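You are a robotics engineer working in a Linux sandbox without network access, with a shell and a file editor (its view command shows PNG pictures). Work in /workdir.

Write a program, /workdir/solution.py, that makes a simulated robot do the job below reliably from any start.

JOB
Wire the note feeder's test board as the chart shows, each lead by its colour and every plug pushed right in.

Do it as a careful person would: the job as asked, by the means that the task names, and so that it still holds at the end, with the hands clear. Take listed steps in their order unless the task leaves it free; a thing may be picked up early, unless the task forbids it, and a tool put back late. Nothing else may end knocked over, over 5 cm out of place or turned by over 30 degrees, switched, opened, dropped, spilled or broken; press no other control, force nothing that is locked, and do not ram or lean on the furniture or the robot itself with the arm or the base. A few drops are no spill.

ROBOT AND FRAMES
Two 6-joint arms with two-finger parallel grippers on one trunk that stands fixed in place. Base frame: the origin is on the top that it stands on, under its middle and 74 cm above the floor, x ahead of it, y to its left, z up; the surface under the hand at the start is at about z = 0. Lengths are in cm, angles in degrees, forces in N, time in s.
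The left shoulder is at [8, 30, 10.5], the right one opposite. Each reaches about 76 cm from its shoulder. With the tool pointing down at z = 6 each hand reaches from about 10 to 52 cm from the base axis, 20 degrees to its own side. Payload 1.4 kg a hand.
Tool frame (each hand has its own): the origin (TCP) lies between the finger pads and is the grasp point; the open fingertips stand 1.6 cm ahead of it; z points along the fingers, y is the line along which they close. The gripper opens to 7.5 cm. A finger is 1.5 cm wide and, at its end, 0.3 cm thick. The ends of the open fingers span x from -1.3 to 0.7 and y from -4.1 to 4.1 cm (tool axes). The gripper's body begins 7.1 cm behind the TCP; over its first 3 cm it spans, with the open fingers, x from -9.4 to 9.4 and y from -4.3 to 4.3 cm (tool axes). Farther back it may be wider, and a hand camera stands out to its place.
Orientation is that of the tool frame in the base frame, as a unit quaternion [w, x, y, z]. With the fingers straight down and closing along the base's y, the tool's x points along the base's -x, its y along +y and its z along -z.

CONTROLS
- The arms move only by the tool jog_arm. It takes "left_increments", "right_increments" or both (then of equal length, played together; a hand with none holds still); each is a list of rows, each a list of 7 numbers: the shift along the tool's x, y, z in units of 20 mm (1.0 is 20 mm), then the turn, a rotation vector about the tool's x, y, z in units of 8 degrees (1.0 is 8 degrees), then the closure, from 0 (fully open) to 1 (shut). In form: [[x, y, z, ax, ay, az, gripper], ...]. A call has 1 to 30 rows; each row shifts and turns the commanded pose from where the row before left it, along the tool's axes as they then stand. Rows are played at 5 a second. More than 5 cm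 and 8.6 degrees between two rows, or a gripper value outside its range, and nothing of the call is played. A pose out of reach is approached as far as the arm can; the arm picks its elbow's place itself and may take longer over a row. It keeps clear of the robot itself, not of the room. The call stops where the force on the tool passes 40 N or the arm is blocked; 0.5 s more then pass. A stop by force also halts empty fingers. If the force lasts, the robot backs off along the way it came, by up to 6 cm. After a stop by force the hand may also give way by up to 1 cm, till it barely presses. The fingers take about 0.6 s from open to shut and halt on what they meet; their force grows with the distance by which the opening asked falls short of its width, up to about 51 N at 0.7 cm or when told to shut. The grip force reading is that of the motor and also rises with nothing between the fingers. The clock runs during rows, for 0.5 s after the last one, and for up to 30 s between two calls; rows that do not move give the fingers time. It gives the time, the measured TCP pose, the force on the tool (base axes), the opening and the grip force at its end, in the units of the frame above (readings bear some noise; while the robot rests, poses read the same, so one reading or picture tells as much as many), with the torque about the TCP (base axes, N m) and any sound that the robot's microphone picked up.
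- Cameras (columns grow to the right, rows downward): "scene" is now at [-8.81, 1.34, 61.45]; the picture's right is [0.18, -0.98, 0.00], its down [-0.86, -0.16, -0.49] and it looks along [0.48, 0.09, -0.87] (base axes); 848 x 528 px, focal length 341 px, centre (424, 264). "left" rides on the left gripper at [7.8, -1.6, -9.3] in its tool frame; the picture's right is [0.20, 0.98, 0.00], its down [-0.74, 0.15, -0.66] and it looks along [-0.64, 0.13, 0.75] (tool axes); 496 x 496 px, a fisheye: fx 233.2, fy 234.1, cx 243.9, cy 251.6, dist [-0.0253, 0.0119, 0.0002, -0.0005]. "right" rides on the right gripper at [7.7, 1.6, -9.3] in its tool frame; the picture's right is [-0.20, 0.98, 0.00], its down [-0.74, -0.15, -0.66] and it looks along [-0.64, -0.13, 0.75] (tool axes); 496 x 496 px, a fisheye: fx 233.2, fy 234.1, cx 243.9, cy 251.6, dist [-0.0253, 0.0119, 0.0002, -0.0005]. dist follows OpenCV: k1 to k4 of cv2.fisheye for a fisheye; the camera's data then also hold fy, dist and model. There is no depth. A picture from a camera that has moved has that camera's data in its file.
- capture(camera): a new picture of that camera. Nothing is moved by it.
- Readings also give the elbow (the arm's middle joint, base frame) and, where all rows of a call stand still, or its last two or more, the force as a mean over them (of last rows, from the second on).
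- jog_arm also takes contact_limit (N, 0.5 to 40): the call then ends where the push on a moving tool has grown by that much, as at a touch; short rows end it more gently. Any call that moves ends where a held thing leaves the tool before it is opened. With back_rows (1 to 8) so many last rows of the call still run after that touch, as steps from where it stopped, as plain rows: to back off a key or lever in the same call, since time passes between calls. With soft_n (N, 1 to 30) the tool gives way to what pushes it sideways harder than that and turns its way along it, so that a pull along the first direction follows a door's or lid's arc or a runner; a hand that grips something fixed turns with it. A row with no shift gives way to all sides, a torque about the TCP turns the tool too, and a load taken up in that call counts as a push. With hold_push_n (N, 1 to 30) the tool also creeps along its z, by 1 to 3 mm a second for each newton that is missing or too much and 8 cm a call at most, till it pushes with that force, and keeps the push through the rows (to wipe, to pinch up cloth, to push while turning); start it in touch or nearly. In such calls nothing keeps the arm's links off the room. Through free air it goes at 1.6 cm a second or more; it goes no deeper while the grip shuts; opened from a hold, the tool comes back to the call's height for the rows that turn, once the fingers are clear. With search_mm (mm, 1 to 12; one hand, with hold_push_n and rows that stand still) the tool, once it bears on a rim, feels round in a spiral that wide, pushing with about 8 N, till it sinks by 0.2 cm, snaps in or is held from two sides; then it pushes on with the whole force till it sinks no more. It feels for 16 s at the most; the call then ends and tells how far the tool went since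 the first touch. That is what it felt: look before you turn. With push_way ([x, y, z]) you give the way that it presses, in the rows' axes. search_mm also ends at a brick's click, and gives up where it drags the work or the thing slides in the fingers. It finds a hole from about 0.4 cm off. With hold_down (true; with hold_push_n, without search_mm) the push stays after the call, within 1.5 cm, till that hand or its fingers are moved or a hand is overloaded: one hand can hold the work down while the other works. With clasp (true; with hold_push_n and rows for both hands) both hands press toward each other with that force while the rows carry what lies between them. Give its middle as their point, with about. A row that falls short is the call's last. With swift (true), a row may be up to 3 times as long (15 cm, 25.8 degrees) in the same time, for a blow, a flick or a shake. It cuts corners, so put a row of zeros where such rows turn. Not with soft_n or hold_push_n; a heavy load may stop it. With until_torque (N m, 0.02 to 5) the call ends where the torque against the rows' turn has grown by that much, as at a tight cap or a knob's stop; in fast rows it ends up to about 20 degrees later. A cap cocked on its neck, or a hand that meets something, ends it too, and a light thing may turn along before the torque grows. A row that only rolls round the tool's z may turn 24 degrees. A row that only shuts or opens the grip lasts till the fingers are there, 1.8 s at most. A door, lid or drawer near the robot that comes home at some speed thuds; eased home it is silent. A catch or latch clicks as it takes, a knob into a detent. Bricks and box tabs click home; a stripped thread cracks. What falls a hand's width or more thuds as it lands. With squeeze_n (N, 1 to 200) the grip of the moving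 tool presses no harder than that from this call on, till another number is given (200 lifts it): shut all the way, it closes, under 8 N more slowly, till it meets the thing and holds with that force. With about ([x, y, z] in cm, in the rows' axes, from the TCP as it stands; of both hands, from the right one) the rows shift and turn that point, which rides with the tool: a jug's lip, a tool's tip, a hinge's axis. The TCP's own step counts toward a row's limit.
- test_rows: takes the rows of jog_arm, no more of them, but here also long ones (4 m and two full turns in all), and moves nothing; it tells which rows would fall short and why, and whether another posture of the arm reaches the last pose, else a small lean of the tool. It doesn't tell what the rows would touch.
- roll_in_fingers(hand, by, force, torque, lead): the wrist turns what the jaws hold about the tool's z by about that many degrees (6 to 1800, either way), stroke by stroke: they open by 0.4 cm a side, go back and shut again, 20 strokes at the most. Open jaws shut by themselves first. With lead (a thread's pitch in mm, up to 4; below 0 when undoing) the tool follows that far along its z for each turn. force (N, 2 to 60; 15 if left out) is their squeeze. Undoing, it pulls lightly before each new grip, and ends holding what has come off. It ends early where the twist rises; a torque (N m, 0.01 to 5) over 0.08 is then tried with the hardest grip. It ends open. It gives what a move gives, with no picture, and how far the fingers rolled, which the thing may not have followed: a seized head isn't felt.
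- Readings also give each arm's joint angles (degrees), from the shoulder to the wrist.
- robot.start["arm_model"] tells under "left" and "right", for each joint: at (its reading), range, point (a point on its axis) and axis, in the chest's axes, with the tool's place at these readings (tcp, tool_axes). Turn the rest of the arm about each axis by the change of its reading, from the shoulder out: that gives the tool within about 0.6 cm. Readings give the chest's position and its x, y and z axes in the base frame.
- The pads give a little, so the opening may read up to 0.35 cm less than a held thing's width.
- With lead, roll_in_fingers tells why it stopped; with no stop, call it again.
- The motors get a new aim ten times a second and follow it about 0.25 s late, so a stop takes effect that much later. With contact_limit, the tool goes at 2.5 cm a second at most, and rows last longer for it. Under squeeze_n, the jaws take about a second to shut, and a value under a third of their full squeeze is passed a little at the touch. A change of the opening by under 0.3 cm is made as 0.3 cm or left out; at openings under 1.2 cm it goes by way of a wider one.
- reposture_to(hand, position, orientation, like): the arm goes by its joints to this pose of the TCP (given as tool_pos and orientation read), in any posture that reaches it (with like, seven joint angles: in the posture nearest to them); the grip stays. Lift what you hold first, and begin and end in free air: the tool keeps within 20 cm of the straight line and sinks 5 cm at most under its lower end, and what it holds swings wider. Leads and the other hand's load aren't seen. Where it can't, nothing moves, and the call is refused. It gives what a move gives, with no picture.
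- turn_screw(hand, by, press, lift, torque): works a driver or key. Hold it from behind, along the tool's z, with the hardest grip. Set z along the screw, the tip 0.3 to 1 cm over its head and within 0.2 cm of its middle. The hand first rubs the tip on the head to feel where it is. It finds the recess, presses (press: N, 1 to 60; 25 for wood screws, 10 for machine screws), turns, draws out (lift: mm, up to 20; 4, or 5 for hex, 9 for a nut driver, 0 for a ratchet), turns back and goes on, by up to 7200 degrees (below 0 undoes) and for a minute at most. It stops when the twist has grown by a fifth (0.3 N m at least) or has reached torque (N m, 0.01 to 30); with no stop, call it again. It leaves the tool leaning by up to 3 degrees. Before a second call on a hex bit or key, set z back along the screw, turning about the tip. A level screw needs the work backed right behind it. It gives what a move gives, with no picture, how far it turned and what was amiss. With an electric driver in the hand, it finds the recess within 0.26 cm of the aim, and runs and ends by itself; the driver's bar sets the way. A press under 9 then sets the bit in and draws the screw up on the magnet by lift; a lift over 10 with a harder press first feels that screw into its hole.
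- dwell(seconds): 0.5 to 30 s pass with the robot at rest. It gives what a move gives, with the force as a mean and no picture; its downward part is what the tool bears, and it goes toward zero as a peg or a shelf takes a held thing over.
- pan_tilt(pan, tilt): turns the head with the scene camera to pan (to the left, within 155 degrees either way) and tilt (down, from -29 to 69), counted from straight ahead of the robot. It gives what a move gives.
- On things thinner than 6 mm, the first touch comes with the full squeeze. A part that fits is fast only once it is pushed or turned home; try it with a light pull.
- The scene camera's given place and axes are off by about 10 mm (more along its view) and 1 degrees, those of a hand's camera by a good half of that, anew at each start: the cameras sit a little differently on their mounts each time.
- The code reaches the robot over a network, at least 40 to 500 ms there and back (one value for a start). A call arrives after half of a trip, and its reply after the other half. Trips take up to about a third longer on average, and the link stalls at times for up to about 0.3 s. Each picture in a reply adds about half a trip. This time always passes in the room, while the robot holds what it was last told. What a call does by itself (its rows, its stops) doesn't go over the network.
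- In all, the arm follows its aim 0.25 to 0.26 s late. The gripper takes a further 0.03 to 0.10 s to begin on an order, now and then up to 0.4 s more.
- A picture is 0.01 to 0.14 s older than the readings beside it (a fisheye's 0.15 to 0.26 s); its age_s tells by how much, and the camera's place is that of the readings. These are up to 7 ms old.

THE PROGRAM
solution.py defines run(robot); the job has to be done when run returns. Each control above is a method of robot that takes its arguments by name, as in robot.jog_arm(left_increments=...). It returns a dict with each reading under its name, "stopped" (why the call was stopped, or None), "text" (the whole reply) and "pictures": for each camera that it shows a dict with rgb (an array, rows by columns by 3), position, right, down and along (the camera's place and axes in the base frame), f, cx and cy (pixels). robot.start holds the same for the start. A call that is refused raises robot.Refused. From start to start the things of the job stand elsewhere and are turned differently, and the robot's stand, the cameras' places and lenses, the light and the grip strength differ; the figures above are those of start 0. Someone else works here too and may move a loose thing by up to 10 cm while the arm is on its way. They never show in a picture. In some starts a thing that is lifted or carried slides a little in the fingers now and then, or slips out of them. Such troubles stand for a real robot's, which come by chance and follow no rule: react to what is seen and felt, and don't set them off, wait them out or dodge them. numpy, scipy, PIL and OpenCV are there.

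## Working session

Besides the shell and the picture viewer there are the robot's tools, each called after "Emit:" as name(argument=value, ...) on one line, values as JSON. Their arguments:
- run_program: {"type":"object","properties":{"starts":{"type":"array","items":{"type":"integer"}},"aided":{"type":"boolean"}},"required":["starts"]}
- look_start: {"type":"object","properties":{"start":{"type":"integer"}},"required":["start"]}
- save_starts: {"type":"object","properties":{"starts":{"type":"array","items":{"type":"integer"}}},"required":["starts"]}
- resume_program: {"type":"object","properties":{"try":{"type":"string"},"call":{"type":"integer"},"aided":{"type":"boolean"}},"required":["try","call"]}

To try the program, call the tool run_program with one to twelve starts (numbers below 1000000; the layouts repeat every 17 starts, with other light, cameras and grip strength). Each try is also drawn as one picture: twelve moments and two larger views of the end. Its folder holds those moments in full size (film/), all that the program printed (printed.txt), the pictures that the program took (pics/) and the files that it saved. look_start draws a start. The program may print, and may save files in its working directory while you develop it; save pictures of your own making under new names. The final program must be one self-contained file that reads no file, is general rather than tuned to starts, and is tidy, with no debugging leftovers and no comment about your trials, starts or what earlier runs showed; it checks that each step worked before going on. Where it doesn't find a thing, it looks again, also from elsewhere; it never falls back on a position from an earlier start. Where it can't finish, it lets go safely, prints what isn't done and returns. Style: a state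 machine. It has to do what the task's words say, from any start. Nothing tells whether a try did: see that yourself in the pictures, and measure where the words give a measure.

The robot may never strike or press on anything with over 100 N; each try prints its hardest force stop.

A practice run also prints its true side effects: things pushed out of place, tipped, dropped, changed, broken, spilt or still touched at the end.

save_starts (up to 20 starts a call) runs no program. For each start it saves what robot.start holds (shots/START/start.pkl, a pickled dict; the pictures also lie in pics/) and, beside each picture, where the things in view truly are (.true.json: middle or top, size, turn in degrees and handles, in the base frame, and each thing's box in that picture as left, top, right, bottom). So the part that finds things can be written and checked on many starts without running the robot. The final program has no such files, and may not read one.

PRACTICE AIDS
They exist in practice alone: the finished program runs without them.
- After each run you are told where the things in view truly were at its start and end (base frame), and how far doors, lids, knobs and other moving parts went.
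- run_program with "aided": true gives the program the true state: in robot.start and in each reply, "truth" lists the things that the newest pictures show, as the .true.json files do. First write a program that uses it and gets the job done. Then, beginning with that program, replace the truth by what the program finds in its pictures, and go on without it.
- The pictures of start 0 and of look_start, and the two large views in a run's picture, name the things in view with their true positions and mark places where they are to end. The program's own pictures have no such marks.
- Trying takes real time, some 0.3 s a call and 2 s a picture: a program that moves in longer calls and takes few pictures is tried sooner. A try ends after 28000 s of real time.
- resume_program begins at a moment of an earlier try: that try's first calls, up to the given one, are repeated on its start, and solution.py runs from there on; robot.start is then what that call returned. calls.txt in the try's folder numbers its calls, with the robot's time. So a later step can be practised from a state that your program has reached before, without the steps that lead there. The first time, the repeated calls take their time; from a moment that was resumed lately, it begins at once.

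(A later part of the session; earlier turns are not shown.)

```bash
cd /workdir; sed -n 420,740p src/g_job.py
```

```text
            axis = heading(yaw_of(centre - left.base) - 57 + 10 * offset[3])
            up = turn(axis * math.radians(48 + 8 * offset[4])) @ UP
            if self.handover_fits(centre, axis, up):
                self.station = centre, axis, up
                note("  station", centre, yaw_of(axis), up, offset)  #D
                room.travel(left, left.posture(*self.handover_poses(*self.station)[0]), speed=10.0, rest=3)
                return self.clamp
        return self.fetch

    def clamp(self):
        """Take the pin with the right hand."""
        left, right = self.left, self.right
        self.check_load(left)
        if not pin_is_free(left.load):
            return self.fetch
        held = left.load.out_of(*left.pose())
        closing = np.cross(left.pose()[1][:, 1], held.axis)
        closing *= np.sign(closing @ self.station[2])
        plug = held.copy().loosen(0.3, 2)
        note("    left belief", plug.centre, plug.axis, "truth", true_plug(self, plug))  #D

        def pose(back):
            return holding(PIN_GRASP, plug.centre, plug.axis, closing, back)

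        right.opening = 2.2
        self.room.travel(right, right.posture(*pose(8)), speed=18.0, rest=0)
        for back in (4.0, 1.8):
            right.settle(*pose(back), within=0.3)
            plug = observe(right.look(), self.colour, plug.loosen(0.08, 1), left.solids()) or plug
            note("    right belief", plug.centre, plug.axis)  #D
        back = 0.0
        for _ in range(3):
            right.grip(1.6)
            right.settle(*pose(back))
            right.look()  #D
            right.grip(0.0)
            note("    clamped", right.width, right.force, left.force)  #D
            if PIN_WIDTHS[0] < right.width < PIN_WIDTHS[1]:
                right.load = PIN_GRASP.copy()
                self.plug = held.loosen(0.2, 4).square_to(right.pose()[1][:, 1])
                return self.regrasp
            back += 0.5 if right.width > PIN_WIDTHS[1] else -0.35
        right.grip(2.2)
        raise Setback("the right hand does not get hold of the pin")

    def regrasp(self):
        """Let go with the left hand and take the body again from behind."""
        left, right, plug = self.left, self.right, self.plug.copy()
        up = right.pose()[1][:, 1]
        left.let_go(2.8, 5.0)
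        self.again = self.regrasp

        def pose(grasp, back):
            return holding(grasp, plug.centre, plug.axis, -np.cross(up, plug.axis), back)

        for grasp, back in ((top_grasp(1, 20), 4.5), (REAR_GRASP, 4.0), (REAR_GRASP, 1.5)):
            if grasp is not REAR_GRASP and left.solve(*pose(grasp, back)) is None:
                continue
            if back > 3:
                self.room.travel(left, left.posture(*pose(grasp, back)), rest=3)
            else:
                left.settle(*pose(grasp, back), within=0.2)
            plug = self.sight(left, plug.loosen(0.1, 2).square_to(up), right.solids())
        left.settle(*pose(REAR_GRASP, 0))
        self.take_body(left, plug)
        self.again = self.approach
        self.park(right, withdraw=True)
        self.check_load(left)
        return self.approach

    # ---- plugging in

    def upright(self, tip, grasp=None, back=0.0):
        """The left hand's pose with the held pin pointing down at this point."""
        return holding(grasp or self.left.load, tip + PLUG_TIP * UP, -UP, self.closing, back)

    def choose_side(self, hole, grasp, far_end):
        """Choose from which side the left hand works at this socket: with room, a view of the hole, and the
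        cord's far end away from the camera, which must not come under an arch."""
        room, left, options = self.room, self.left, []
        cord = at_height(far_end - hole, 0) / max(1.0, math.dist(far_end, hole))
        for yaw in range(0, 360, 10):
            self.closing = np.cross(heading(yaw), UP)
            deep = left.solve(*self.upright(hole - PIN_LENGTH * UP, grasp), margin=12)
            high = left.solve(*self.upright(hole + 4 * UP, grasp), margin=3)
            if deep is not None and high is not None and room.cord_slack(left, high, left.load) > 0:
                p, R = left.pose(deep)
                points = p + hand_points(2.4) @ R.T
                gap = min(room.clearance(points, but=self.socket).min(), (room.fixed_clearance(points).min() - 2) / 3)
                camera = left.camera_pose(deep)[0]
                sight = np.linspace(hole, camera + PIN_LENGTH * UP, 20)[3:]
                score = (min(gap, 1.0) + 3 * min(room.clearance(sight, but=self.socket).min(), 1.0)
                         + 0.3 * min(room.cord_slack(left, np.linspace(left.q, high, 20), left.load).min(), 0.0)
                         - 0.5 * heading(yaw) @ cord + min(left.chain.margin(high), 16) / 20
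                         + 0.6 * min(room.headroom(camera) - 2.5, 0.0)
                         - sum(ramp(self.closing @ tried, 0.7, 0.9) for tried in self.sides_tried))
                if gap > 0.3:
                    options.append((score, self.closing))
        if not options:
            raise Setback(f"the left hand cannot get at socket {self.socket}")
        self.closing = max(options, key=lambda option: option[0])[1]

    def approach(self):
        """Bring the pin over its socket: from above the arches, or in low so that a loose end stays out on the table."""
        room, left = self.room, self.left
        self.socket = self.first_socket()
        hole = room.board.socket(self.socket)
        if room.leash is None:
            spot = self.free_spot(hole)
            self.choose_side(hole, left.load, spot)
            self.lay_out(spot, hole, np.cross(UP, self.closing))
            entries = [hole + 9 * unit(at_height(spot - hole, 0)) + 4.5 * UP]
        else:
            self.choose_side(hole, left.load, room.leash)
            entries = [at_height(hole, z) for z in range(22, 11, -2) if math.dist(left.pose()[0][:2], hole[:2]) > 10]
        self.sides_tried.append(self.closing)
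        for tip in entries:
            q = left.solve(*self.upright(tip), margin=3)
            if q is not None and room.cord_slack(left, q, left.load) > 0.5:
                room.travel(left, q, speed=10.0, rest=0)
                break
        note("  approach", yaw_of(np.cross(UP, self.closing)) - room.board.yaw, np.degrees(left.posture(*self.upright(hole + 4 * UP))))  #D
        room.travel(left, left.posture(*self.upright(hole + 4 * UP)), speed=10.0, rest=3)
        return self.insert

    def insert(self):
        """Touch the block beside the socket, see from there where the hole is, and set the pin into it."""
        left, board = self.left, self.room.board
        view = self.check_load(left)
        if self.room.follow_board(view):
            raise Setback("the board has been moved")
        ring = find_ring(view, board.socket(self.socket), 1.2)
        if ring is None:
            raise Setback(f"socket {self.socket} is not seen where it was")
        hole = self.hole = view.hit(ring, BLOCK_TOP)
        note("    hole", hole - board.socket(self.socket))  #D
        if math.dist(hole, board.socket(self.socket)) > 0.45:
            self.room.place_board(board, view)
        away = unit(at_height(hole - view.p, 0))
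        aim = hole + board.axes @ (math.copysign(0.8, away @ board.axes[:, 0]), 0.4 * away @ board.axes[:, 1], 0)
        if self.peck(aim) > 0.4:
            raise Setback(f"the pin met nothing beside socket {self.socket}")
        drift = self.see_miss(level=True) - (aim - hole)
        for along, across in PECKS:
            aim = hole + along * away + across * np.cross(UP, away) - drift
            if self.peck(aim) > 0.25:
                return self.seat
            drift += 0.55 * (self.see_miss() - (aim - hole) - drift)
        raise Setback(f"the pin does not enter socket {self.socket}")

    def peck(self, aim):
        """Lower the pin lightly on this point, each joint coming the same way each time; gives how deep it got."""
        left = self.left
        high, low, deep = (left.need(*self.upright(aim + z * UP)) for z in (1.6, 0.6, -0.4))
        way = np.where(deep - high > math.radians(-0.2), 1, -1)
        lag = way * (JOINT_FRICTION + JOINT_PLAY)
        start = low - way * np.maximum(abs(low - high), math.radians(1.3))
        path = [high - lag, start - lag, start - lag, low + lag, deep + lag, deep + lag + left.give(deep, -2.5 * UP)]
        if not left.follow(path, speed=3.0, rest=2):
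            raise Setback(f"the left arm was stopped over socket {self.socket}")
        note("    peck", aim - self.hole, "depth", BLOCK_TOP - left.place(left.load.tip)[2], left.force, "truth", true_tip(self))  #D
        return BLOCK_TOP - left.place(left.load.tip)[2]

    def see_miss(self, level=False):
        """By how much the pin, standing on the block, is seen to miss the hole; level takes its length from that."""
        left = self.left
        view = left.look()
        seen = observe(view, self.colour, left.load.copy().loosen(0.1, 3).out_of(*left.pose()))
        if seen is None or seen.axis[2] > -cosd(9):
            raise Setback("the plug is not seen upright over its socket")
        tip, ring = view.hit(view.project(seen.tip), BLOCK_TOP), find_ring(view, self.hole, 0.4)
        if level:
            seen.centre += tip - seen.tip
            left.load = seen.into(*left.pose())
        note("    miss", tip - (self.hole if ring is None else view.hit(ring, BLOCK_TOP)), ring is not None, "tilt", np.degrees(seen.axis[:2]), "truth", true_tip(self))  #D
        return tip - (self.hole if ring is None else view.hit(ring, BLOCK_TOP))

    def push(self):
        """Push the held plug down, a little harder row by row, and ease off; gives how far it went."""
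        left = self.left
        start = left.place(left.load.tip)
        hole = at_height(start, BLOCK_TOP)
        mouth = left.need(*self.upright(hole))
        for force in range(6, 46, 4):
            depth = min(BLOCK_TOP - left.place(left.load.tip)[2] + 0.3, PIN_LENGTH + 0.1)
            q = left.need(*self.upright(hole - depth * UP))
            moved = left.follow([left.lead(q, mouth) + left.give(q, -force * UP)], speed=3.0)
            note("    push", force, moved, left.place(left.load.tip) - hole, left.force)  #D
            if not moved or left.force[2] > FIRM_PUSH:
                break
        left.follow([left.reading], speed=3.0, rest=2)
        note("    eased", left.place(left.load.tip) - hole, left.force, "advance", start[2] - left.place(left.load.tip)[2])  #D
        return start[2] - left.place(left.load.tip)[2]

    def seat(self):
        """Push the plug home, letting it right itself between pushes, till it goes no farther."""
        left = self.left
        self.push()
        self.room.seated[self.socket], self.unchecked, self.sides_tried = self.todo.pop(0), list(SOCKETS), []
        if self.trailing is not None:
            self.lying[self.colour] = [Plug(self.hole + 21 * unit(self.trailing - self.hole), UP)]
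        for _ in range(3):
            plug = Plug(left.place(left.load.centre), -UP)
            left.grip(1.8)
            left.look()  #D
            note("    truth", true_tip(self))  #D
            self.take_body(left, plug)
            if self.push() < 0.17:
                break
        left.let_go()
        return self.check

    def unseat(self):
        """Put the socket in work back on the list."""
        self.todo.insert(0, self.room.seated.pop(self.socket))
        self.home.discard(self.socket)
        self.lying[self.colour] = [Plug(self.hole, UP)]
        self.room.leash = self.room.anchor(self.colour)

    def standing(self, view):
        """The plug that this view shows standing in the socket in work, or None."""
        block = self.hole + box((-1, 1), (-1, 1), (-2, -0.15))
        belief = Plug(self.hole + (PLUG_FACE + 0.3) * UP, -UP, 0.06, 1).loosen(0.4, 0, UP)
        plug = observe(view, self.colour, belief, [block])
        return plug if plug and plug.quality > 0.18 else None

    def views_of_socket(self):
        """Slanting pictures of the socket in work: from where the left hand is, then from other sides."""
        left = self.left
        sight = self.hole - left.camera_pose(left.q)[0]
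        if np.linalg.norm(sight) < 32 and -0.85 < unit(sight)[2] < -0.4:
            left.wait()
            yield left.look()
        left.rise(CLEAR_HEIGHT)
        for q in self.room.viewpoints(left, self.hole, 17, 30, steepest=0.82)[0][:4]:
            self.room.travel(left, q, rest=3)
            yield left.look()

    def check(self):
        """See whether the plug is right in; one that stands proud is pushed again, one that is gone is sought."""
        gaps = []
        for view in self.views_of_socket():
            plug = self.standing(view)
            note("    check", view.tag, self.socket, plug and (plug.at(PLUG_FACE) - self.hole, plug.quality), "truth", true_tip(self))  #D
            if plug:
                self.plug = plug
                gaps.append(plug.at(PLUG_FACE)[2] - BLOCK_TOP)
                if np.mean(gaps) < HOME_GAPS[self.socket in self.home]:
                    self.home.add(self.socket)
                    self.failures = 0
                    self.left.rise(CLEAR_HEIGHT)
                    return self.find
            elif self.room.follow_board(view):
                self.hole = self.room.board.socket(self.socket)
                return self.check
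            elif find_ring(view, self.hole, 0.5, least=0.85) is not None:
                gaps = []
                break
        if not gaps:
            self.unseat()
            raise Setback(f"no plug is seen standing in socket {self.socket}")
        self.home.discard(self.socket)
        self.retakes[self.socket] += 1
        return self.retake if self.retakes[self.socket] < 3 else self.find

    def retake(self):
        """Take hold again of a plug that stands part way in."""
        left, plug = self.left, self.plug
        self.choose_side(self.hole, REAR_GRASP, self.hole)
        left.opening = 2.4
        self.room.travel(left, left.posture(*self.upright(plug.tip, REAR_GRASP, 4.0)), rest=3)
        for back in (1.5, 0.0):
            plug = self.sight(left, plug.loosen(0.08, 1))
            left.settle(*self.upright(plug.tip, REAR_GRASP, back), within=0.12)
        self.take_body(left, plug)
        self.unseat()
        self.again = self.approach
        return self.seat

    def inspect(self):
        """When all is in, look once more at each plug."""
        if not self.unchecked:
            return None
        self.socket = self.unchecked.pop()
        self.colour, self.hole = self.room.seated[self.socket], self.room.board.socket(self.socket)
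        self.room.leash = self.trailing = None
        return self.check

    # ---- when a step has failed, and at the end

    def clear_hands(self, keeper=None):
        for arm in (self.right, self.left):
            if arm is not keeper:
                self.park(arm, withdraw=True)

    def recover(self):
        """Part the hands; try the step again with the plug in hand, or lay it down and begin anew."""
        for arm in (self.left, self.right):
            arm.wait()
        keeper = self.keeper()
        self.clear_hands(keeper)
        if keeper is None:
            return self.survey if self.todo is None else self.find
        keeper.rise(CORD_TOP + 2)
        return self.again if self.failures % 2 else self.fetch

    def finish(self):
        """Leave the hands empty and clear, and tell what is not done."""
        for step in (self.recover, self.fetch, self.clear_hands):
            try:
                step()
            except (Setback, self.robot.Refused) as trouble:
                print(f"finish: {trouble}")
        missing = [name for name in SOCKETS if name not in self.home]
        print(f"Not done: no plug was seen right in at {', '.join(missing)}." if missing else "All eight plugs are in.")


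def run(robot):
    Job(robot).run()
```

```bash
cd /workdir; cat src/e_room.py src/d_board.py
```

```text
# -------------------------------------------------------------------------- room and travel

# What stands on the board, as (u, v, half size along u, half size along v, top).
FIXTURES = ([(0, 0, *BOARD_HALF, BOARD_TOP), (-8.3, 7.7, 3, 2.2, 5), (7.8, 7.7, 4, 2.2, 6.1),
             (-8.3, -7.5, 2, 1.8, 5), (8, -7.5, 2, 2, 5)]
            + [(u, v, *BLOCK_HALF, BLOCK_TOP) for u, v in BLOCKS])
FIXTURE_COLOURS = [("blue", "black"), ("yellow", "black"), ("red", "black"), ("black",)]
SEATED_TOP = 8.4
CORD_TOP = 12.0                                   # a cord rises straight from its plug up to here ...
ARCH_TOP, ARCH_SWAY, ARCH_BULGE = 19.0, 7.5, 2.5  # ... and with both plugs in it arches so high, aside and beyond them
LEASH = 21.0                                      # how far a cord may span between the bends at its two plugs


class Room:
    """What the hands have to keep clear of, and ways for them to travel."""

    def __init__(self, board, chart, arms):
        self.board, self.chart, self.arms = board, chart, arms
        self.posts = [(np.zeros(2), 6.0, 70.0)] + [(arm.base[:2], 7.0, 21.0) for arm in arms]
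        self.seated = {}                          # socket name: colour of the plug in it
        self.leash = None                         # where the held plug's cord is anchored, if it is
        self.random = np.random.default_rng(0)

    def fixed_clearance(self, points):
        """Distance from each point to the chart, the walls and the robot's posts."""
        u, v, z = np.moveaxis(self.chart.local(points), -1, 0)
        gaps = [np.maximum(np.maximum(abs(u) - 22, 0.9 * (0.45 * z - v) - 1.5), z - 28), 17 - v, points[..., 1] - WALL]
        gaps += [np.maximum(np.linalg.norm(points[..., :2] - axis, axis=-1) - radius, z - top)
                 for axis, radius, top in self.posts]
        return np.min(gaps, 0)

    def clearance(self, points, cords=False, but=None):
        """Distance from each point to the nearest obstacle, but for the plug in one socket; with cords, those too."""
        size = (2, 2, CORD_TOP) if cords else (0.6, 0.6, SEATED_TOP)
        plugs = [(*SOCKETS[name], *size) for name in self.seated if name != but]
        u, v, z = np.moveaxis(self.board.local(points), -1, 0)
        gaps = [np.maximum(np.maximum(abs(u - bu) - du, abs(v - bv) - dv), z - top)
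                for bu, bv, du, dv, top in FIXTURES + plugs]
        return np.min([z, self.fixed_clearance(points), *gaps], 0)

    def anchor(self, colour):
        """Where the cord of this colour rises from a seated plug, if it does."""
        return next((at_height(self.board.socket(name), SEATED_TOP) for name, tint in self.seated.items() if tint == colour), None)

    def lookalikes(self, colour):
        """The fixtures and seated plugs that have this colour too, as solids."""
        boxes = [fixture for fixture, tints in zip(FIXTURES[1:], FIXTURE_COLOURS) if colour in tints]
        boxes += [(*SOCKETS[name], 0.7, 0.7, SEATED_TOP) for name, tint in self.seated.items() if tint == colour]
        return [self.board.centre + box((u - du, u + du), (v - dv, v + dv), (BOARD_TOP, top)) @ self.board.axes.T
                for u, v, du, dv, top in boxes]

    def resting_place(self, eye, sight):
        """Where a plug seen along this line lies on the table, the board or a block; None if it is in their sides."""
        line = eye + np.outer((eye[2] - np.array([BLOCK_TOP, BOARD_TOP, 0]) - PLUG_RADIUS) / -sight[2], sight)
        level = 0 if self.board.beyond_blocks(line[0]) < 0 else 1 if self.board.beyond(line[1]) < 0 else 2
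        return line[level] if self.clearance(np.linspace(eye, line[level], 40)).min() > 0.1 else None

    def may_lie_at(self, point, colour):
        """Whether a loose plug of this colour can be at this point."""
        anchor = self.anchor(colour)
        return (min(math.dist(point[:2], axis) for axis, _, _ in self.posts) > 11
                and (anchor is None or 2.5 < math.dist(point[:2], anchor[:2]) < CORD_LENGTH + 2))

    def rest_on_ground(self, plug):
        """Take in that a plug whose front is seen about as low as it can lie does lie there."""
        place, radius = (PLUG_TIP, 0.15) if plug.axis[2] < -0.3 else (PLUG_FACE, PLUG_RADIUS)
        lowest = radius + (BOARD_TOP if self.board.beyond(plug.at(place)) < 0 else 0.0)
        return plug.learn(place, UP, lowest * UP, 0.1) if plug.at(place)[2] < lowest + 0.4 else plug

    def follow_board(self, view):
        """Whether this view shows that the board has been moved; if so, its new pose is taken over."""
        board = self.board
        seen, score = locate_board(view, board.centre, 13, board.yaw + np.arange(-30, 31, 1.5))
        _, unmoved = locate_board(view, board.centre, 0.6, board.yaw + np.arange(-1, 2))
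        note("    board", score, unmoved, seen and board.local(seen.centre))  #D
        if score > max(0.35, 1.2 * unmoved + 0.03):
            self.place_board(seen, view)
        return self.board is not board

    def place_board(self, rough, view):
        """Take over this pose of the board, set right by the empty sockets in view."""
        self.board = rough.fitted(view, find_rings(view, rough, 1.4, set(SOCKETS) - set(self.seated)))

    def cord_slack(self, arm, q, grasp):
        """By how much the cord of a plug in this grasp is neither taut nor wound round the fingers at these joint vectors.

        From a plug that is held from behind, the cord leaves between the fingers on the side away from the camera.
        """
        if self.leash is None or grasp is None:
            return np.full(q.shape[:-1], math.inf)
        p, R = arm.pose(q)
        anchor = np.einsum("...i,...ij->...j", self.leash - p, R) - grasp.rear
        chord = anchor + 2 * R[..., 2, :] + 3 * grasp.axis
        bend = np.arccos(-unit(chord) @ grasp.axis)
        span = np.linalg.norm(chord, axis=-1) + 1.5 * (bend - np.sin(bend))
        unwound = 0.45 * np.abs(anchor[..., 1]) - anchor @ np.cross((0, 1, 0), grasp.axis) - 0.5
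        return np.minimum(LEASH - span, unwound if grasp.axis[2] > 0.7 else math.inf)

    def gap(self, arm, q, other_hand=None):
        """Distance of the hand from all else at these joint vectors; other_hand is a search tree of that one's outline."""
        points = arm.outline(q)
        gaps = self.clearance(points, cords=True)
        return (gaps if other_hand is None else np.minimum(gaps, other_hand.query(points, distance_upper_bound=9)[0])).min(-1)

    def headroom(self, points):
        """Distance from each point to the spaces in which the cords of finished leads arch."""
        local, gaps = self.board.local(points), [np.full(points.shape[:-1], math.inf)]
        for colour in COLOURS:
            ends = np.array([SOCKETS[name] for name, tint in self.seated.items() if tint == colour])
            if len(ends) == 2:
                span = np.abs(ends[0] - ends[1])
                half = np.r_[np.maximum(span / 2 + ARCH_BULGE, ARCH_SWAY - span), ARCH_TOP]
                gaps.append((np.abs(local - np.r_[ends.mean(0), 0]) - half).max(-1))
        return np.min(gaps, 0)

    def route(self, arm, goal, gap, headroom):
        """Joint vectors by way of which the arm gets to goal with a slack cord and so much room, or None.

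        Near an end that has less room, less is asked; the arches count only if both ends are out of them.
        """
        other_hand = cKDTree(next(other for other in self.arms if other is not arm).outline())

        def leeway(q):
            return np.stack([self.gap(arm, q, other_hand), self.cord_slack(arm, q, arm.load),
                             self.headroom(arm.outline(q)).min(-1)], -1)

        ends = [(end, leeway(end)) for end in (arm.q, goal)]
        least = gap, 0.0, headroom if all(there[2] > -1.5 for _, there in ends) else -math.inf

        def free(q):
            wanted = np.min([np.abs(q - end).max(1, keepdims=True) / 0.1 + there for end, there in ends], 0)
            return (leeway(q) > np.minimum(wanted, least) - 0.3).all(1)

        def passable(a, b):
            return free(np.linspace(a, b, 3 + int(np.abs(b - a).max() / 0.05))).all()

        if passable(arm.q, goal):
            return []
        trees = [[[arm.q]], [[goal]]]             # the ways known from either end
        for spread in np.linspace(0.08, 0.45, 12):
            stops = arm.q + self.random.uniform(0, 1, (400, 1)) * (goal - arm.q) + self.random.normal(0, spread, (400, 6))
            for stop in stops[(arm.chain.margin(stops) > 3) & free(stops)][:60]:
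                ways = [min(tree, key=lambda way: math.dist(way[-1], stop) + 0.15 * len(way)) for tree in trees]
                joined = [passable(way[-1], stop) for way in ways]
                if all(joined):
                    path = [*ways[0], stop, *ways[1][::-1]]
                    for i in range(len(path) - 2, 0, -1):
                        if passable(path[i - 1], path[i + 1]):
                            del path[i]
                    return path[1:-1]
                for tree, way in itertools.compress(zip(trees, ways), joined):
                    tree.append([*way, stop])
        return None

    def travel(self, arm, goal, **options):
        for gap, headroom in ((2.5, 1.0), (1.8, -2.0), (1.2, -math.inf)):
            via = self.route(arm, goal, gap, headroom)
            if via is not None:
                return arm.go(goal, via, **options)
        raise Setback(f"no free way for the {arm.name} arm")

    def viewpoints(self, arm, target, near, far, steepest=1.0):
        """Joint vectors that give the hand camera a free view of target, and the lines of sight."""
        low, high = np.radians([(-40, -40, 36, -40, 35, -112), (40, 75, 150, 84, 145, 112)])
        postures, sights = np.empty((0, 6)), np.empty((0, 3))
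        for _ in range(5):
            q = self.random.uniform(low, high, (50000, 6))
            q[:, 0] += math.radians(yaw_of(target - arm.base)) * arm.chain.axes[0, 2]
            p, R = arm.camera_pose(q)
            sight, distance = unit(target - p), np.linalg.norm(target - p, axis=1)
            local = np.einsum("ni,nij->nj", sight, R)
            good = (near < distance) & (distance < far) & (local[:, 1] < -0.25) & (local[:, 2] > cosd(42))
            good &= (-steepest < sight[:, 2]) & (sight[:, 2] < -0.55)
            q, sight = q[good][:400], sight[good][:400]
            good = (self.gap(arm, q) > 2.5) & (self.headroom(arm.outline(q)).min(-1) > 0) & (arm.chain.margin(q) > 3)
            postures, sights = np.vstack([postures, q[good]]), np.vstack([sights, sight[good]])
            if len(postures) > 20:
                break
        return postures, sights


# --------------------------------------------------------------------------- board and chart

BOARD_HALF = np.array([18.0, 10.5])
BOARD_TOP = 2.7
BLOCK_HALF = np.array([5.15, 1.3])
BLOCK_TOP = 4.7
BLOCKS = [(u, v) for v in (3, -3) for u in (-9, 9)]
SOCKETS = {"BATTERY +": (-11, 3), "BATTERY -": (-7, 3), "MOTOR -": (7, 3), "MOTOR +": (11, 3),
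           "SWITCH IN": (-11, -3), "SWITCH OUT": (-7, -3), "BUTTON IN": (7, -3), "BUTTON OUT": (11, -3)}
RING_RADIUS = 0.62
COLOURS = ("red", "yellow", "black", "blue")


class Board:
    """The board's pose: u runs to its right, v to its far side."""

    def __init__(self, x, y, yaw):
        self.centre, self.yaw = np.array([x, y, 0.0]), yaw
        self.axes = np.column_stack([heading(yaw), heading(yaw + 90), UP])

    def point(self, u, v, z=0.0):
        return self.centre + self.axes @ (u, v, z)

    def local(self, points):
        return (points - self.centre) @ self.axes

    def socket(self, name):
        return self.point(*SOCKETS[name], BLOCK_TOP)

    def fitted(self, view, rings):
        """This pose set right by the socket rings that the view shows at these pixels."""
        def misses(change):
            board = Board(*(np.r_[self.centre[:2], self.yaw] + change))
            return np.concatenate([change / 8] + [board.socket(name) - view.hit(rings[name], BLOCK_TOP) for name in rings])

        return Board(*(np.r_[self.centre[:2], self.yaw] + least_squares(misses, np.zeros(3)).x))

    def beyond(self, points):
        """How far points lie outside the board's outline; below 0 over the board."""
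        return (np.abs(self.local(points)[..., :2]) - BOARD_HALF).max(-1)

    def beyond_blocks(self, points):
        local = self.local(points)[..., None, :2]
        return (np.abs(local - BLOCKS) - BLOCK_HALF).max(-1).min(-1)


def locate_board(view, centre, reach, yaws):
    """Match the orange top and the four white blocks; gives the best pose and a score up to 1."""
    step, half = 0.3, 23.1
    _, rg, gb = view.logs()
    warmth = np.clip(rg + gb, 0.05, 0.9)
    seen = view.level(warmth, centre, reach + 15, 1.0)[view.level(view.clear(), centre, reach + 15, 1.0) > 0.9]
    if seen.size < 100:
        return None, 0.0
    divide = seen.mean()
    for _ in range(5):
        divide = (seen[seen >= divide].mean() + seen[seen <= divide].mean()) / 2
    orange = np.clip((warmth - divide) / (0.3 * divide), -1, 1) * view.clear()
    maps = [view.level(orange, at_height(centre, z), reach + half, step) for z in (BOARD_TOP, BLOCK_TOP)]
    grid, best = level_grid(np.zeros(3), half, step), (-1.0, None)
    for yaw in yaws:
        board = Board(0, 0, yaw)
        edge, block = board.beyond(grid), board.beyond_blocks(grid)
        score = 0
        for image, (plus, minus) in zip(maps, (((edge < 0) & (edge > -2), (edge > 0) & (edge < 2)),
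                                               ((block > 0.3) & (block < 1.8), block < 0))):
            pattern = (plus / plus.sum() - minus / minus.sum()).astype(np.float32)
            score = score + cv2.matchTemplate(image, pattern, cv2.TM_CCORR) / 4
        j, i = np.unravel_index(score.argmax(), score.shape)
        if score[j, i] > best[0]:
            x, y, _ = level_grid(centre, reach, step)[j, i]
            best = float(score[j, i]), Board(x, y, yaw)
    return best[1], best[0]


def find_ring(view, where, reach, least=0.75):
    """The pixel of the socket ring within reach of this place, if one matches at least so well."""
    step, half = 0.04, 0.88
    radius = np.linalg.norm(level_grid(np.zeros(3), half, step), axis=-1)
    pattern = ramp(radius, RING_RADIUS - 0.06, RING_RADIUS + 0.06).astype(np.float32)
    green = view.level(view.rgb[..., 1].astype(np.float32), where, reach + half, step)
    scores = cv2.matchTemplate(green, pattern, cv2.TM_CCOEFF_NORMED)
    cell = peak(scores)
    if cell is None or scores.max() < least:
        return None
    point = where + step * np.r_[cell[::-1] - scores.shape[0] // 2, 0]
    return view.project(point) if view.level(view.clear(), point, half, 0.2).min() > 0.5 else None


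def find_rings(view, board, reach, names=SOCKETS):
    found = {name: find_ring(view, board.socket(name), reach) for name in names}
    return {name: pixel for name, pixel in found.items() if pixel is not None}


def fingertip_points(view):
    p, R = view.arm.pose(view.q)
    return p + np.array([FINGER_APEX + (0, side * (view.width / 2 + APEX_INSET), 0) for side in (-1, 1)]) @ R.T


def find_fingertips(views):
    """Pixels of the two fingertips, which stay dark and in place while the room behind them changes; or None."""
    bright = np.percentile([view.rgb[..., 1] for view in views], 90, axis=0).astype(np.float32)
    expected = views[0].project(fingertip_points(views[0]))
    left, top = expected.mean(0).round().astype(int) - (100, 45)
    window = cv2.resize(bright[top:top + 110, left:left + 200], None, fx=4, fy=4, interpolation=cv2.INTER_CUBIC)
    labels, _ = ndimage.label(window < (np.percentile(window[-40:], 10) + np.percentile(window, 65)) / 2)
    found, sizes = np.unique(labels[-1][labels[-1] > 0], return_counts=True)
    tips = []
    for label in found[np.argsort(sizes)[-2:]]:
        rows, columns = np.nonzero(labels == label)
        tips.append((columns[rows <= rows.min() + 5].mean(), rows.min()))
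    tips = (np.array(sorted(tips)) - 1.5) / 4 + (left, top)
    return tips if len(tips) == 2 and (np.ptp(tips - expected, axis=0) < (18, 6)).all() else None


def calibrate(arm, sightings, fingertips, board, move_board):
    """Fit the arm's errors (and the board's pose) to the rings seen; gives the board and the misses in pixels."""
    count, first = len(arm.errors), sightings[0][0]

    def unpack(x):
        arm.errors = x[:count] * arm.SPREAD
        return Board(*(np.r_[board.centre[:2], board.yaw] + x[count:])) if move_board else board

    def misses(x):
        placed, out = unpack(x), []
        for view, rings in sightings:
            view.update()
            out.append(view.project(np.array([placed.socket(name) for name in rings])) - list(rings.values()))
        return np.vstack(out)

    def residuals(x):
        miss = misses(x) / 0.7
        tips = (first.project(fingertip_points(first)) - fingertips) / 0.2
        return np.r_[(miss / (1 + (miss ** 2).sum(1, keepdims=True) / 6) ** 0.3).ravel(), tips.ravel(), x[:count]]

    x = least_squares(residuals, np.r_[arm.errors / arm.SPREAD, np.zeros(3 * move_board)], max_nfev=25).x
    return unpack(x), np.linalg.norm(misses(x), axis=1)


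def fit_arm(arm, views, board, move_board):
    """Calibrate the arm from these views of the board; gives the board's pose."""
    fingertips = find_fingertips(views)
    rough = [locate_board(view, board.centre, 6, board.yaw + np.arange(-8, 9, 2))[0] for view in views]
    rings = [find_rings(view, pose, 1.5) if pose else {} for view, pose in zip(views, rough)]
    for least in (4, 2, 2):
        sightings = [(view, seen) for view, seen in zip(views, rings) if len(seen) >= least]
        if fingertips is None or len(sightings) < len(views) / 2:
            raise Setback(f"the {arm.name} camera did not show enough of the sockets and its fingertips")
        board, misses = calibrate(arm, sightings, fingertips, board, move_board)
        for view in views:
            view.update()
        rings = [find_rings(view, board, 0.5) for view in views]
    note("  calibrated", arm.name, len(sightings), len(misses), np.sqrt(np.mean(misses ** 2)), arm.errors)  #D
    if len(sightings) < 0.75 * len(views) or np.median(misses) > 1.2:
        raise Setback(f"the {arm.name} camera's views of the sockets do not agree")
    return board


def read_chart(view):
    """The sockets of each lead's colour and the pose of the chart's foot, or None."""
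    level, rg, gb = view.logs()
    discs = np.float32([[(0.502 + u / 36, 0.5 - v / 12.8) for u, v in SOCKETS.values()]])
    for warmth in np.arange(0.3, 0.75, 0.05):
        for outline in cv2.findContours(np.uint8(rg + gb > warmth), cv2.RETR_LIST, cv2.CHAIN_APPROX_SIMPLE)[0]:
            hull = cv2.convexHull(outline)
            panel = np.float32(cv2.approxPolyDP(hull, 0.02 * cv2.arcLength(hull, True), True)[:, 0])
            if len(panel) != 4 or cv2.contourArea(outline) < max(4000, 0.9 * cv2.contourArea(panel)):
                continue
            panel = panel if cv2.contourArea(panel, True) > 0 else panel[::-1]
            panel = np.roll(panel, -panel.sum(1).argmin(), 0)
            to_picture = cv2.getPerspectiveTransform(np.float32([(0, 0), (1, 0), (1, 1), (0, 1)]), panel)
            wiring = {colour: [] for colour in COLOURS}
            for name, (x, y) in zip(SOCKETS, cv2.perspectiveTransform(discs, to_picture)[0].round().astype(int)):
                shares = {colour: view.hue(colour)[y, x] for colour in COLOURS if colour != "black"}
                shares["black"] = 0.5 * (level[y, x] < np.median(level[y - 8:y + 9, x - 8:x + 9]) - 0.5)
                if max(shares.values()) >= 0.5:
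                    wiring[max(shares, key=shares.get)].append(name)
            if all(len(ends) == 2 for ends in wiring.values()):
                right, left = view.hit(panel[2:], 1.4)
                return wiring, Board(*(left + right)[:2] / 2, yaw_of(right - left))
    return None
```

```bash
cd /workdir; cat src/c_view.py src/f_plug.py
```

```text
# ----------------------------------------------------------------------------------- cameras

TABLE_COLOUR = np.array([4.65, 0.0, 0.18])        # in the terms of View.logs, under plain light


class View:
    """A picture with its camera; a hand camera's pose comes from the arm's calibration."""

    def __init__(self, picture, arm=None):
        self.rgb = picture["rgb"]
        self.focal = np.array([picture["f"], picture.get("fy", picture["f"])])
        self.centre = np.array([picture["cx"], picture["cy"]])
        self.dist = picture["dist"] if picture.get("model") == "fisheye" else None
        self.p = np.array(picture["position"], float)
        self.R = Rotation.from_matrix(np.column_stack([picture[k] for k in ("right", "down", "along")])).as_matrix()
        self.arm, self.cache = arm, {}
        self.tag = picture.get('tag')  #D
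        if arm:
            tool = self.R @ arm.mount[1].T
            reading = arm.chain.inverse(self.p - tool @ arm.mount[0], tool, arm.reading)
            arm.track(arm.reading if reading is None else reading)
            self.q, self.width = arm.q, arm.width
            self.update()

    def update(self):
        self.p, self.R = self.arm.camera_pose(self.q)

    def bend(self, angle):
        return 1 + sum(k * angle ** (2 * i + 2) for i, k in enumerate(self.dist))

    def project(self, points):
        local = (points - self.p) @ self.R
        if self.dist is None:
            return local[..., :2] / np.maximum(local[..., 2:], 1e-3) * self.focal + self.centre
        radius = np.maximum(np.linalg.norm(local[..., :2], axis=-1, keepdims=True), 1e-9)
        angle = np.minimum(np.arctan2(radius, local[..., 2:]), 1.5)
        return local[..., :2] / radius * angle * self.bend(angle) * self.focal + self.centre

    def ray(self, pixels):
        flat = (np.asarray(pixels, float) - self.centre) / self.focal
        if self.dist is None:
            return unit(np.concatenate([flat, np.ones_like(flat[..., :1])], -1)) @ self.R.T
        radius = np.maximum(np.linalg.norm(flat, axis=-1, keepdims=True), 1e-9)
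        angle = radius
        for _ in range(5):
            angle = radius / self.bend(angle)
        return np.concatenate([flat / radius * np.sin(angle), np.cos(angle)], -1) @ self.R.T

    def hit(self, pixels, z):
        """Where the rays through these pixels meet the level z."""
        ray = self.ray(pixels)
        return self.p + ray * (z - self.p[2]) / ray[..., 2:]

    def sample(self, image, points):
        where = self.project(points).astype(np.float32)
        return cv2.remap(image, where[..., 0], where[..., 1], cv2.INTER_LINEAR)

    def level(self, image, centre, reach, step):
        """The image as seen from above on the level of centre; rows run along y, columns along x."""
        return self.sample(image, level_grid(centre, reach, step))

    def cached(self, key, make):
        if key not in self.cache:
            self.cache[key] = make()
        return self.cache[key]

    def logs(self):
        """Log brightness of green, and the log ratios red to green and green to blue."""
        def make():
            red, green, blue = cv2.split(np.log(cv2.GaussianBlur(self.rgb.astype(np.float32), (0, 0), 0.6) + 8))
            return np.array([green, red - green, green - blue]) - np.float32(self.arm.cast if self.arm else 0).reshape(-1, 1, 1)
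        return self.cached("logs", make)

    def colour_cast(self):
        """How far the table, the least red of the large things in view, is from its plain colour."""
        logs = self.logs()[:, self.clear() > 0]
        logs = logs[:, (logs[0] > 4) & (logs[2] > -0.05)]
        return np.median(logs[:, logs[1] < np.percentile(logs[1], 3) + 0.07], 1) - TABLE_COLOUR

    def hue(self, colour):
        """For each pixel, from 0 to 1, how much it has this lead colour."""
        def make():
            level, rg, gb = self.logs()
            if colour == "red":
                return ramp(rg - 0.5 * gb, 0.15, 0.75)
            if colour == "yellow":
                return ramp(gb - np.abs(rg), 0.38, 1.1)
            if colour == "blue":
                return ramp(-rg - gb, -0.1, 0.6)
            not_green = cv2.GaussianBlur(rg - 0.42 * gb, (0, 0), 0.7)
            return ramp(not_green, -0.04, 0.03) * ramp(level, 4.65, 4.2) * ramp(np.hypot(rg - 0.12, gb - 0.17), 0.36, 0.22)
        return self.cached(colour, make)

    def edges(self):
        """At twice the size, the colour gradient's products xx, xy and yy, as shares of the strongest nearby."""
        def make():
            large = cv2.GaussianBlur(cv2.resize(self.rgb.astype(np.float32), None, fx=2, fy=2, interpolation=cv2.INTER_CUBIC), (0, 0), 1.0)
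            dy, dx = np.gradient(large, axis=(0, 1))
            products = np.dstack([(a * b).sum(2) for a, b in ((dx, dx), (dx, dy), (dy, dy))])
            return products / (cv2.dilate(products[..., 0] + products[..., 2], np.ones((5, 5))) + 8)[..., None]
        return self.cached("edges", make)

    def crosses(self, points, solid, margin, until):
        """Whether the lines of sight to these points enter the convex solid before that share of their length."""
        faces = ConvexHull(solid).equations
        rate = (points - self.p) @ faces[:, :3].T
        share = (margin - faces[:, :3] @ self.p - faces[:, 3]) / np.where(rate == 0, 1e-9, rate)
        return np.where(rate < 0, share, 0.0).max(1) < np.where(rate < 0, until, share).min(1).clip(None, until)

    def own_solids(self):
        p, R = self.arm.pose(self.q)
        return [p + solid @ R.T for solid in gripper_solids(self.width)]

    def sees(self, points, screens=()):
        """Whether these points lie in the picture, hidden neither by the camera's own hand nor by the screens."""
        free = np.linalg.norm(self.project(points) - self.centre, axis=1) < 0.49 * self.rgb.shape[1]
        for solids, margin in ((self.own_solids(), 0.0), (screens, 0.1)):
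            for solid in solids:
                free &= ~self.crosses(points, solid, margin, 0.98)
        return free

    def hidden(self, solids, border=0):
        """Mask of the pixels that these convex solids cover, widened by so many pixels."""
        mask = np.zeros(self.rgb.shape[:2], np.uint8)
        for corners in solids:
            edges = np.array([np.linspace(a, b, 5) for a, b in itertools.combinations(corners, 2)])
            cv2.fillConvexPoly(mask, cv2.convexHull(self.project(edges.reshape(-1, 3)).round().astype(np.int32)), 1)
        return cv2.dilate(mask, np.ones((2 * border + 1, 2 * border + 1), np.uint8))

    def clear(self):
        """1 where the picture shows the room, 0 on the camera's own gripper and outside its lens."""
        def make():
            if self.arm is None:
                return np.ones(self.rgb.shape[:2], np.float32)
            own = self.hidden(self.own_solids(), 1)
            rows, columns = np.indices(own.shape)
            lens = np.hypot(columns - self.centre[0], rows - self.centre[1]) < 0.495 * own.shape[1]
            return (lens & (own == 0)).astype(np.float32)
        return self.cached("clear", make)


def level_grid(centre, reach, step):
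    ticks = np.arange(-round(reach / step), round(reach / step) + 1) * step
    x, y = np.meshgrid(ticks, ticks)
    return centre + np.stack([x, y, 0 * x], -1)


def peak(scores):
    """Row and column of the highest score, to a fraction of a cell; None at the border."""
    j, i = np.unravel_index(scores.argmax(), scores.shape)
    if not (0 < j < scores.shape[0] - 1 and 0 < i < scores.shape[1] - 1):
        return None
    lines = scores[j - 1:j + 2, i], scores[j, i - 1:i + 2]
    return np.array([j, i]) + [(a - c) / min(2 * (a + c - 2 * b), -1e-9) for a, b, c in lines]


# ------------------------------------------------------------------------------------- plugs

# Along a plug's axis, counted from the middle of its body toward the pin.
PLUG_TIP, PLUG_FACE, PLUG_SHOULDER, PLUG_REAR = 2.65, 1.25, -1.25, -2.35
PLUG_RADIUS = 0.6
CORD_LENGTH = 28.5

# Points of the outline: place on the axis, radius, angle from the side toward the pin's end, whether the body's colour ends there.
OUTLINE = np.array([(place, radius, angle if side else 180 - angle, coloured) for side in (0, 1) for place, radius, angle, coloured in
                    [(place, PLUG_RADIUS, 0, 1) for place in np.linspace(-1.05, 1.05, 7)]
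                    + [(-1.55, 0.41, 0, 1), (-1.85, 0.36, 0, 1), (-2.15, 0.31, 0, 1), (-2.6, 0.18, 0, 1)]
                    + [(PLUG_FACE, PLUG_RADIUS - 0.02, angle, 1) for angle in (30, 42, 54, 66)]
                    + [(PLUG_SHOULDER, PLUG_RADIUS - 0.02, -28, 1)]
                    + [(1.75, 0.2, 0, 0), (1.95, 0.2, 0, 0), (2.15, 0.2, 0, 0), (2.35, 0.17, 0, 0), (2.55, 0.13, 0, 0),
                       (PLUG_TIP, 0.1, 75, 0)]])


class Plug:
    """What is known of a plug's pose: middle of the body, way of the pin, and their covariance."""

    def __init__(self, centre, axis, shift=0.0, swing=0.0):
        self.centre, self.axis, self.doubt = np.array(centre, float), unit(axis), np.zeros((6, 6))
        self.quality = 0.0                        # how plainly its last picture showed it
        self.loosen(shift, swing)

    def at(self, place):
        return self.centre + place * self.axis

    @property
    def tip(self):
        return self.at(PLUG_TIP)

    @property
    def rear(self):
        return self.at(PLUG_REAR)

    def loosen(self, shift, swing, way=None):
        """Allow for a further shift (along way, if given) and a further swing in degrees."""
        self.doubt[:3, :3] += shift ** 2 * (np.eye(3) if way is None else np.outer(way, way))
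        self.doubt[3:, 3:] += math.radians(swing) ** 2 * (np.eye(3) - np.outer(self.axis, self.axis))
        return self

    def out_of(self, p, R):
        """This pose, given in the frame p, R, as seen from outside it."""
        plug, both = Plug(p + R @ self.centre, R @ self.axis), np.kron(np.eye(2), R)
        plug.doubt = both @ self.doubt @ both.T
        return plug

    def into(self, p, R):
        return self.out_of(-R.T @ p, R.T)

    def copy(self):
        return self.out_of(np.zeros(3), np.eye(3))

    def learn(self, place, way, point, error):
        """Take in that this place of the axis lies level with point, measured along way."""
        row = np.r_[way, place * way]
        gain = self.doubt @ row / (row @ self.doubt @ row + error ** 2)
        change = gain * (way @ (point - self.at(place)))
        self.centre, self.axis = self.centre + change[:3], unit(self.axis + change[3:])
        self.doubt = self.doubt - np.outer(gain, row @ self.doubt)
        return self

    def between_pads(self):
        """Take in that the body lies midway between the pads of the tool in whose frame it is given."""
        for place in (-1, 1):
            self.learn(place, np.array([0.0, 1, 0]), np.zeros(3), 0.05)
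        return self

    def square_to(self, way):
        """Take in that the axis is square to this way, within a degree or so."""
        return self.learn(100.0, way, self.centre, 2.0)


def holding(grasp, centre, axis, closing, back=0.0):
    """The tool pose so far back from holding a plug as grasp at this centre and axis, with the pads closing that way."""
    R = frame(axis, closing) @ frame(grasp.axis, np.array([0.0, 1, 0])).T
    return centre - R @ grasp.centre - back * R[:, 2], R


def outline(view, poses):
    """For each pose (centre and axis) the points of its outline in this view, and the outward way at each."""
    centres, axes = poses[:, None, :3], unit(poses[:, None, 3:])
    sight = unit(centres - view.p)
    across = unit(np.cross(axes, sight))
    along, rim, end_on = np.cross(sight, across), np.cross(axes, across), (axes * sight).sum(-1, keepdims=True)
    place, radius, angle, _ = OUTLINE.T[..., None]
    cos, sin = np.cos(np.radians(angle)), np.sin(np.radians(angle))
    points = centres + place * axes + radius * (cos * across + sin * np.sign(end_on) * rim)
    return points, unit(cos * (np.abs(end_on) + 0.15) * across + sin * along)


def exposed(view, pose, screens):
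    """Which points of the outline neither the plug's own body nor a hand nor these solids hide."""
    points = outline(view, pose[None])[0][0]
    plug = Plug(pose[:3], pose[3:])
    sides = [unit(np.cross(plug.axis, plug.centre - view.p))]
    sides.append(np.cross(plug.axis, sides[0]))
    body = np.array([plug.at(place) + PLUG_RADIUS * (cosd(angle) * sides[0] + sind(angle) * sides[1])
                     for place in (PLUG_FACE, PLUG_SHOULDER) for angle in range(0, 360, 30)])
    thin = OUTLINE[:, 1] < 0.5
    inner = points + 0.2 * (plug.at(OUTLINE[:, :1]) - points)
    return view.sees(inner, screens) & ~(thin & view.crosses(points, body, 0.05, 1.1))


def outline_fit(view, colour, poses):
    """For each pose and each point of its outline: the colour inside and outside, and the edge's strength."""
    points, ways = outline(view, poses)
    pixels = view.project(points)
    outward = unit(view.project(points + 0.05 * ways) - pixels)

    def read(image, *offsets):
        where = np.float32([pixels + offset * outward for offset in offsets])
        return np.mean([cv2.remap(image, w[..., 0], w[..., 1], cv2.INTER_LINEAR) for w in where], 0)

    hue, coloured = view.hue(colour), OUTLINE[:, 3]
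    where = np.float32(2 * pixels + 0.5)
    xx, xy, yy = np.moveaxis(cv2.remap(view.edges(), where[..., 0], where[..., 1], cv2.INTER_LINEAR), -1, 0)
    x, y = outward[..., 0], outward[..., 1]
    return coloured * read(hue, -1.2, -3.0), coloured * read(hue, 1.6, 3.2), xx * x * x + 2 * xy * x * y + yy * y * y


def outline_scores(view, colour, poses, seen):
    inside, outside, edge = outline_fit(view, colour, poses)
    return (inside - outside + 0.8 * edge) @ seen / len(OUTLINE)


def observe(view, colour, belief, screens=()):
    """The belief improved by this picture, or None if the plug is not seen there."""
    random = np.random.default_rng(0)
    start = np.r_[belief.centre, belief.axis]
    prior = belief.copy().loosen(0.08, 3).doubt + 1e-6 * np.eye(6)
    mean, spread, penalty = start, 1.5 * prior, np.linalg.inv(prior) / 120
    for count in [1500] + [300] * 9:
        seen = exposed(view, mean, screens)
        poses = random.multivariate_normal(mean, spread, count, method="eigh")
        scores = outline_scores(view, colour, poses, seen) - ((poses - start) @ penalty * (poses - start)).sum(1)
        best = poses[np.argsort(scores)[-30:]]
        mean, spread = best[-15:].mean(0), 0.75 * np.cov(best.T) + 0.25 * spread * (count < 1000)
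    (inside,), (outside,), (edge,) = outline_fit(view, colour, mean[None])
    fit, belief, body = Plug(mean[:3], mean[3:]), belief.copy(), seen * OUTLINE[:, 3]
    filled, framed, sharp = (share @ body / max(body.sum(), 8) for share in (inside, inside - outside, edge))
    note("    observe", view.tag, colour, np.array([filled, framed, sharp]), int(seen.sum()), fit.centre - belief.centre, np.degrees(np.cross(belief.axis, fit.axis)))  #D
    keep_fit(view, belief, fit, screens, colour, seen)  #D
    if filled * sharp < 0.1:
        return None
    for place, way, weight in zip(OUTLINE[:, 0], outline(view, mean[None])[1][0], seen * edge * (inside - outside + 0.5)):
        if weight > 0.1:
            belief.learn(place, way, fit.at(place), 0.08 / math.sqrt(weight))
    belief.quality = framed * sharp * min(1.0, seen.sum() / 30)
    return belief


def likeness(view, colour, poses):
    """How much each pose looks like a loose plug: its outline, a filled body, a cord behind and a bright pin ahead."""
    def along(image, first, last):
        return view.sample(image, poses[:, None, :3] + np.linspace(first, last, 6)[:, None] * poses[:, None, 3:]).mean(1)

    hue, level = view.hue(colour), view.logs()[0]
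    gleam = ramp(along(level, 1.7, 2.5) - along(level, -1.1, 1.1), 0.0, 0.6)
    end_on = np.abs((unit(poses[:, :3] - view.p) * poses[:, 3:]).sum(1))
    return (outline_scores(view, colour, poses, np.ones(len(OUTLINE))) + 0.5 * along(hue, -1.1, 1.1) + 0.15 * gleam
            + 0.2 * along(hue, -2.4, -3.6) - 0.35 * along(hue, 2.7, 4.0) - ramp(end_on, 0.65, 1.0))


def spot_plugs(view, colour, room):
    """The loose plugs of this colour that lie in view, the plainest first."""
    screens = room.lookalikes(colour)
    hue = view.hue(colour) * view.clear() * (1 - view.hidden(screens))
    thick = cv2.GaussianBlur(hue, (0, 0), 2.5) - 0.7 * cv2.GaussianBlur(hue, (0, 0), 10)
    rows, columns = np.nonzero((thick > 0.3) & (thick == ndimage.maximum_filter(thick, 13)))
    guesses = []
    for i in np.argsort(-thick[rows, columns])[:40]:
        sight = view.ray((columns[i], rows[i]))
        centre = room.resting_place(view.p, sight) if sight[2] < -0.6 else None
        if centre is not None and room.may_lie_at(centre, colour):
            slopes = [(0, 0), (-30, 0.9)] if room.board.beyond(centre) < 6 else [(0, 0)]
            poses = np.array([[*(centre + rise * sight / sight[2] + shift * axis), *axis]
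                              for pitch, rise in slopes for yaw in range(0, 360, 10)
                              for axis in [heading(yaw, pitch)] for shift in np.arange(-0.8, 0.9, 0.2)])
            scores = likeness(view, colour, poses) + 0.15 * poses[:, 5]
            guesses.append((scores.max(), poses[scores.argmax()]))
    found = []
    for _, pose in sorted(guesses, key=lambda guess: -guess[0])[:6]:
        if all(math.dist(pose[:3], other.centre) > 1.0 for other in found):
            guess = Plug(pose[:3], pose[3:], 0.3, 14).loosen(0.5, 0, unit(pose[:3] - view.p))
            guess.learn(PLUG_FACE, UP, guess.at(PLUG_FACE), 0.1).learn(PLUG_REAR, UP, guess.rear, 0.5)
            plug = observe(view, colour, guess, screens)
            if plug and all(math.dist(plug.centre, other.centre) > 1.0 for other in found):
                plug.quality = likeness(view, colour, np.r_[plug.centre, plug.axis][None])[0]
                keep_cand(view, colour, plug, screens)  #D
                found.append(plug)
    return sorted((plug for plug in found if plug.quality > 1.2), key=lambda plug: -plug.quality)
```

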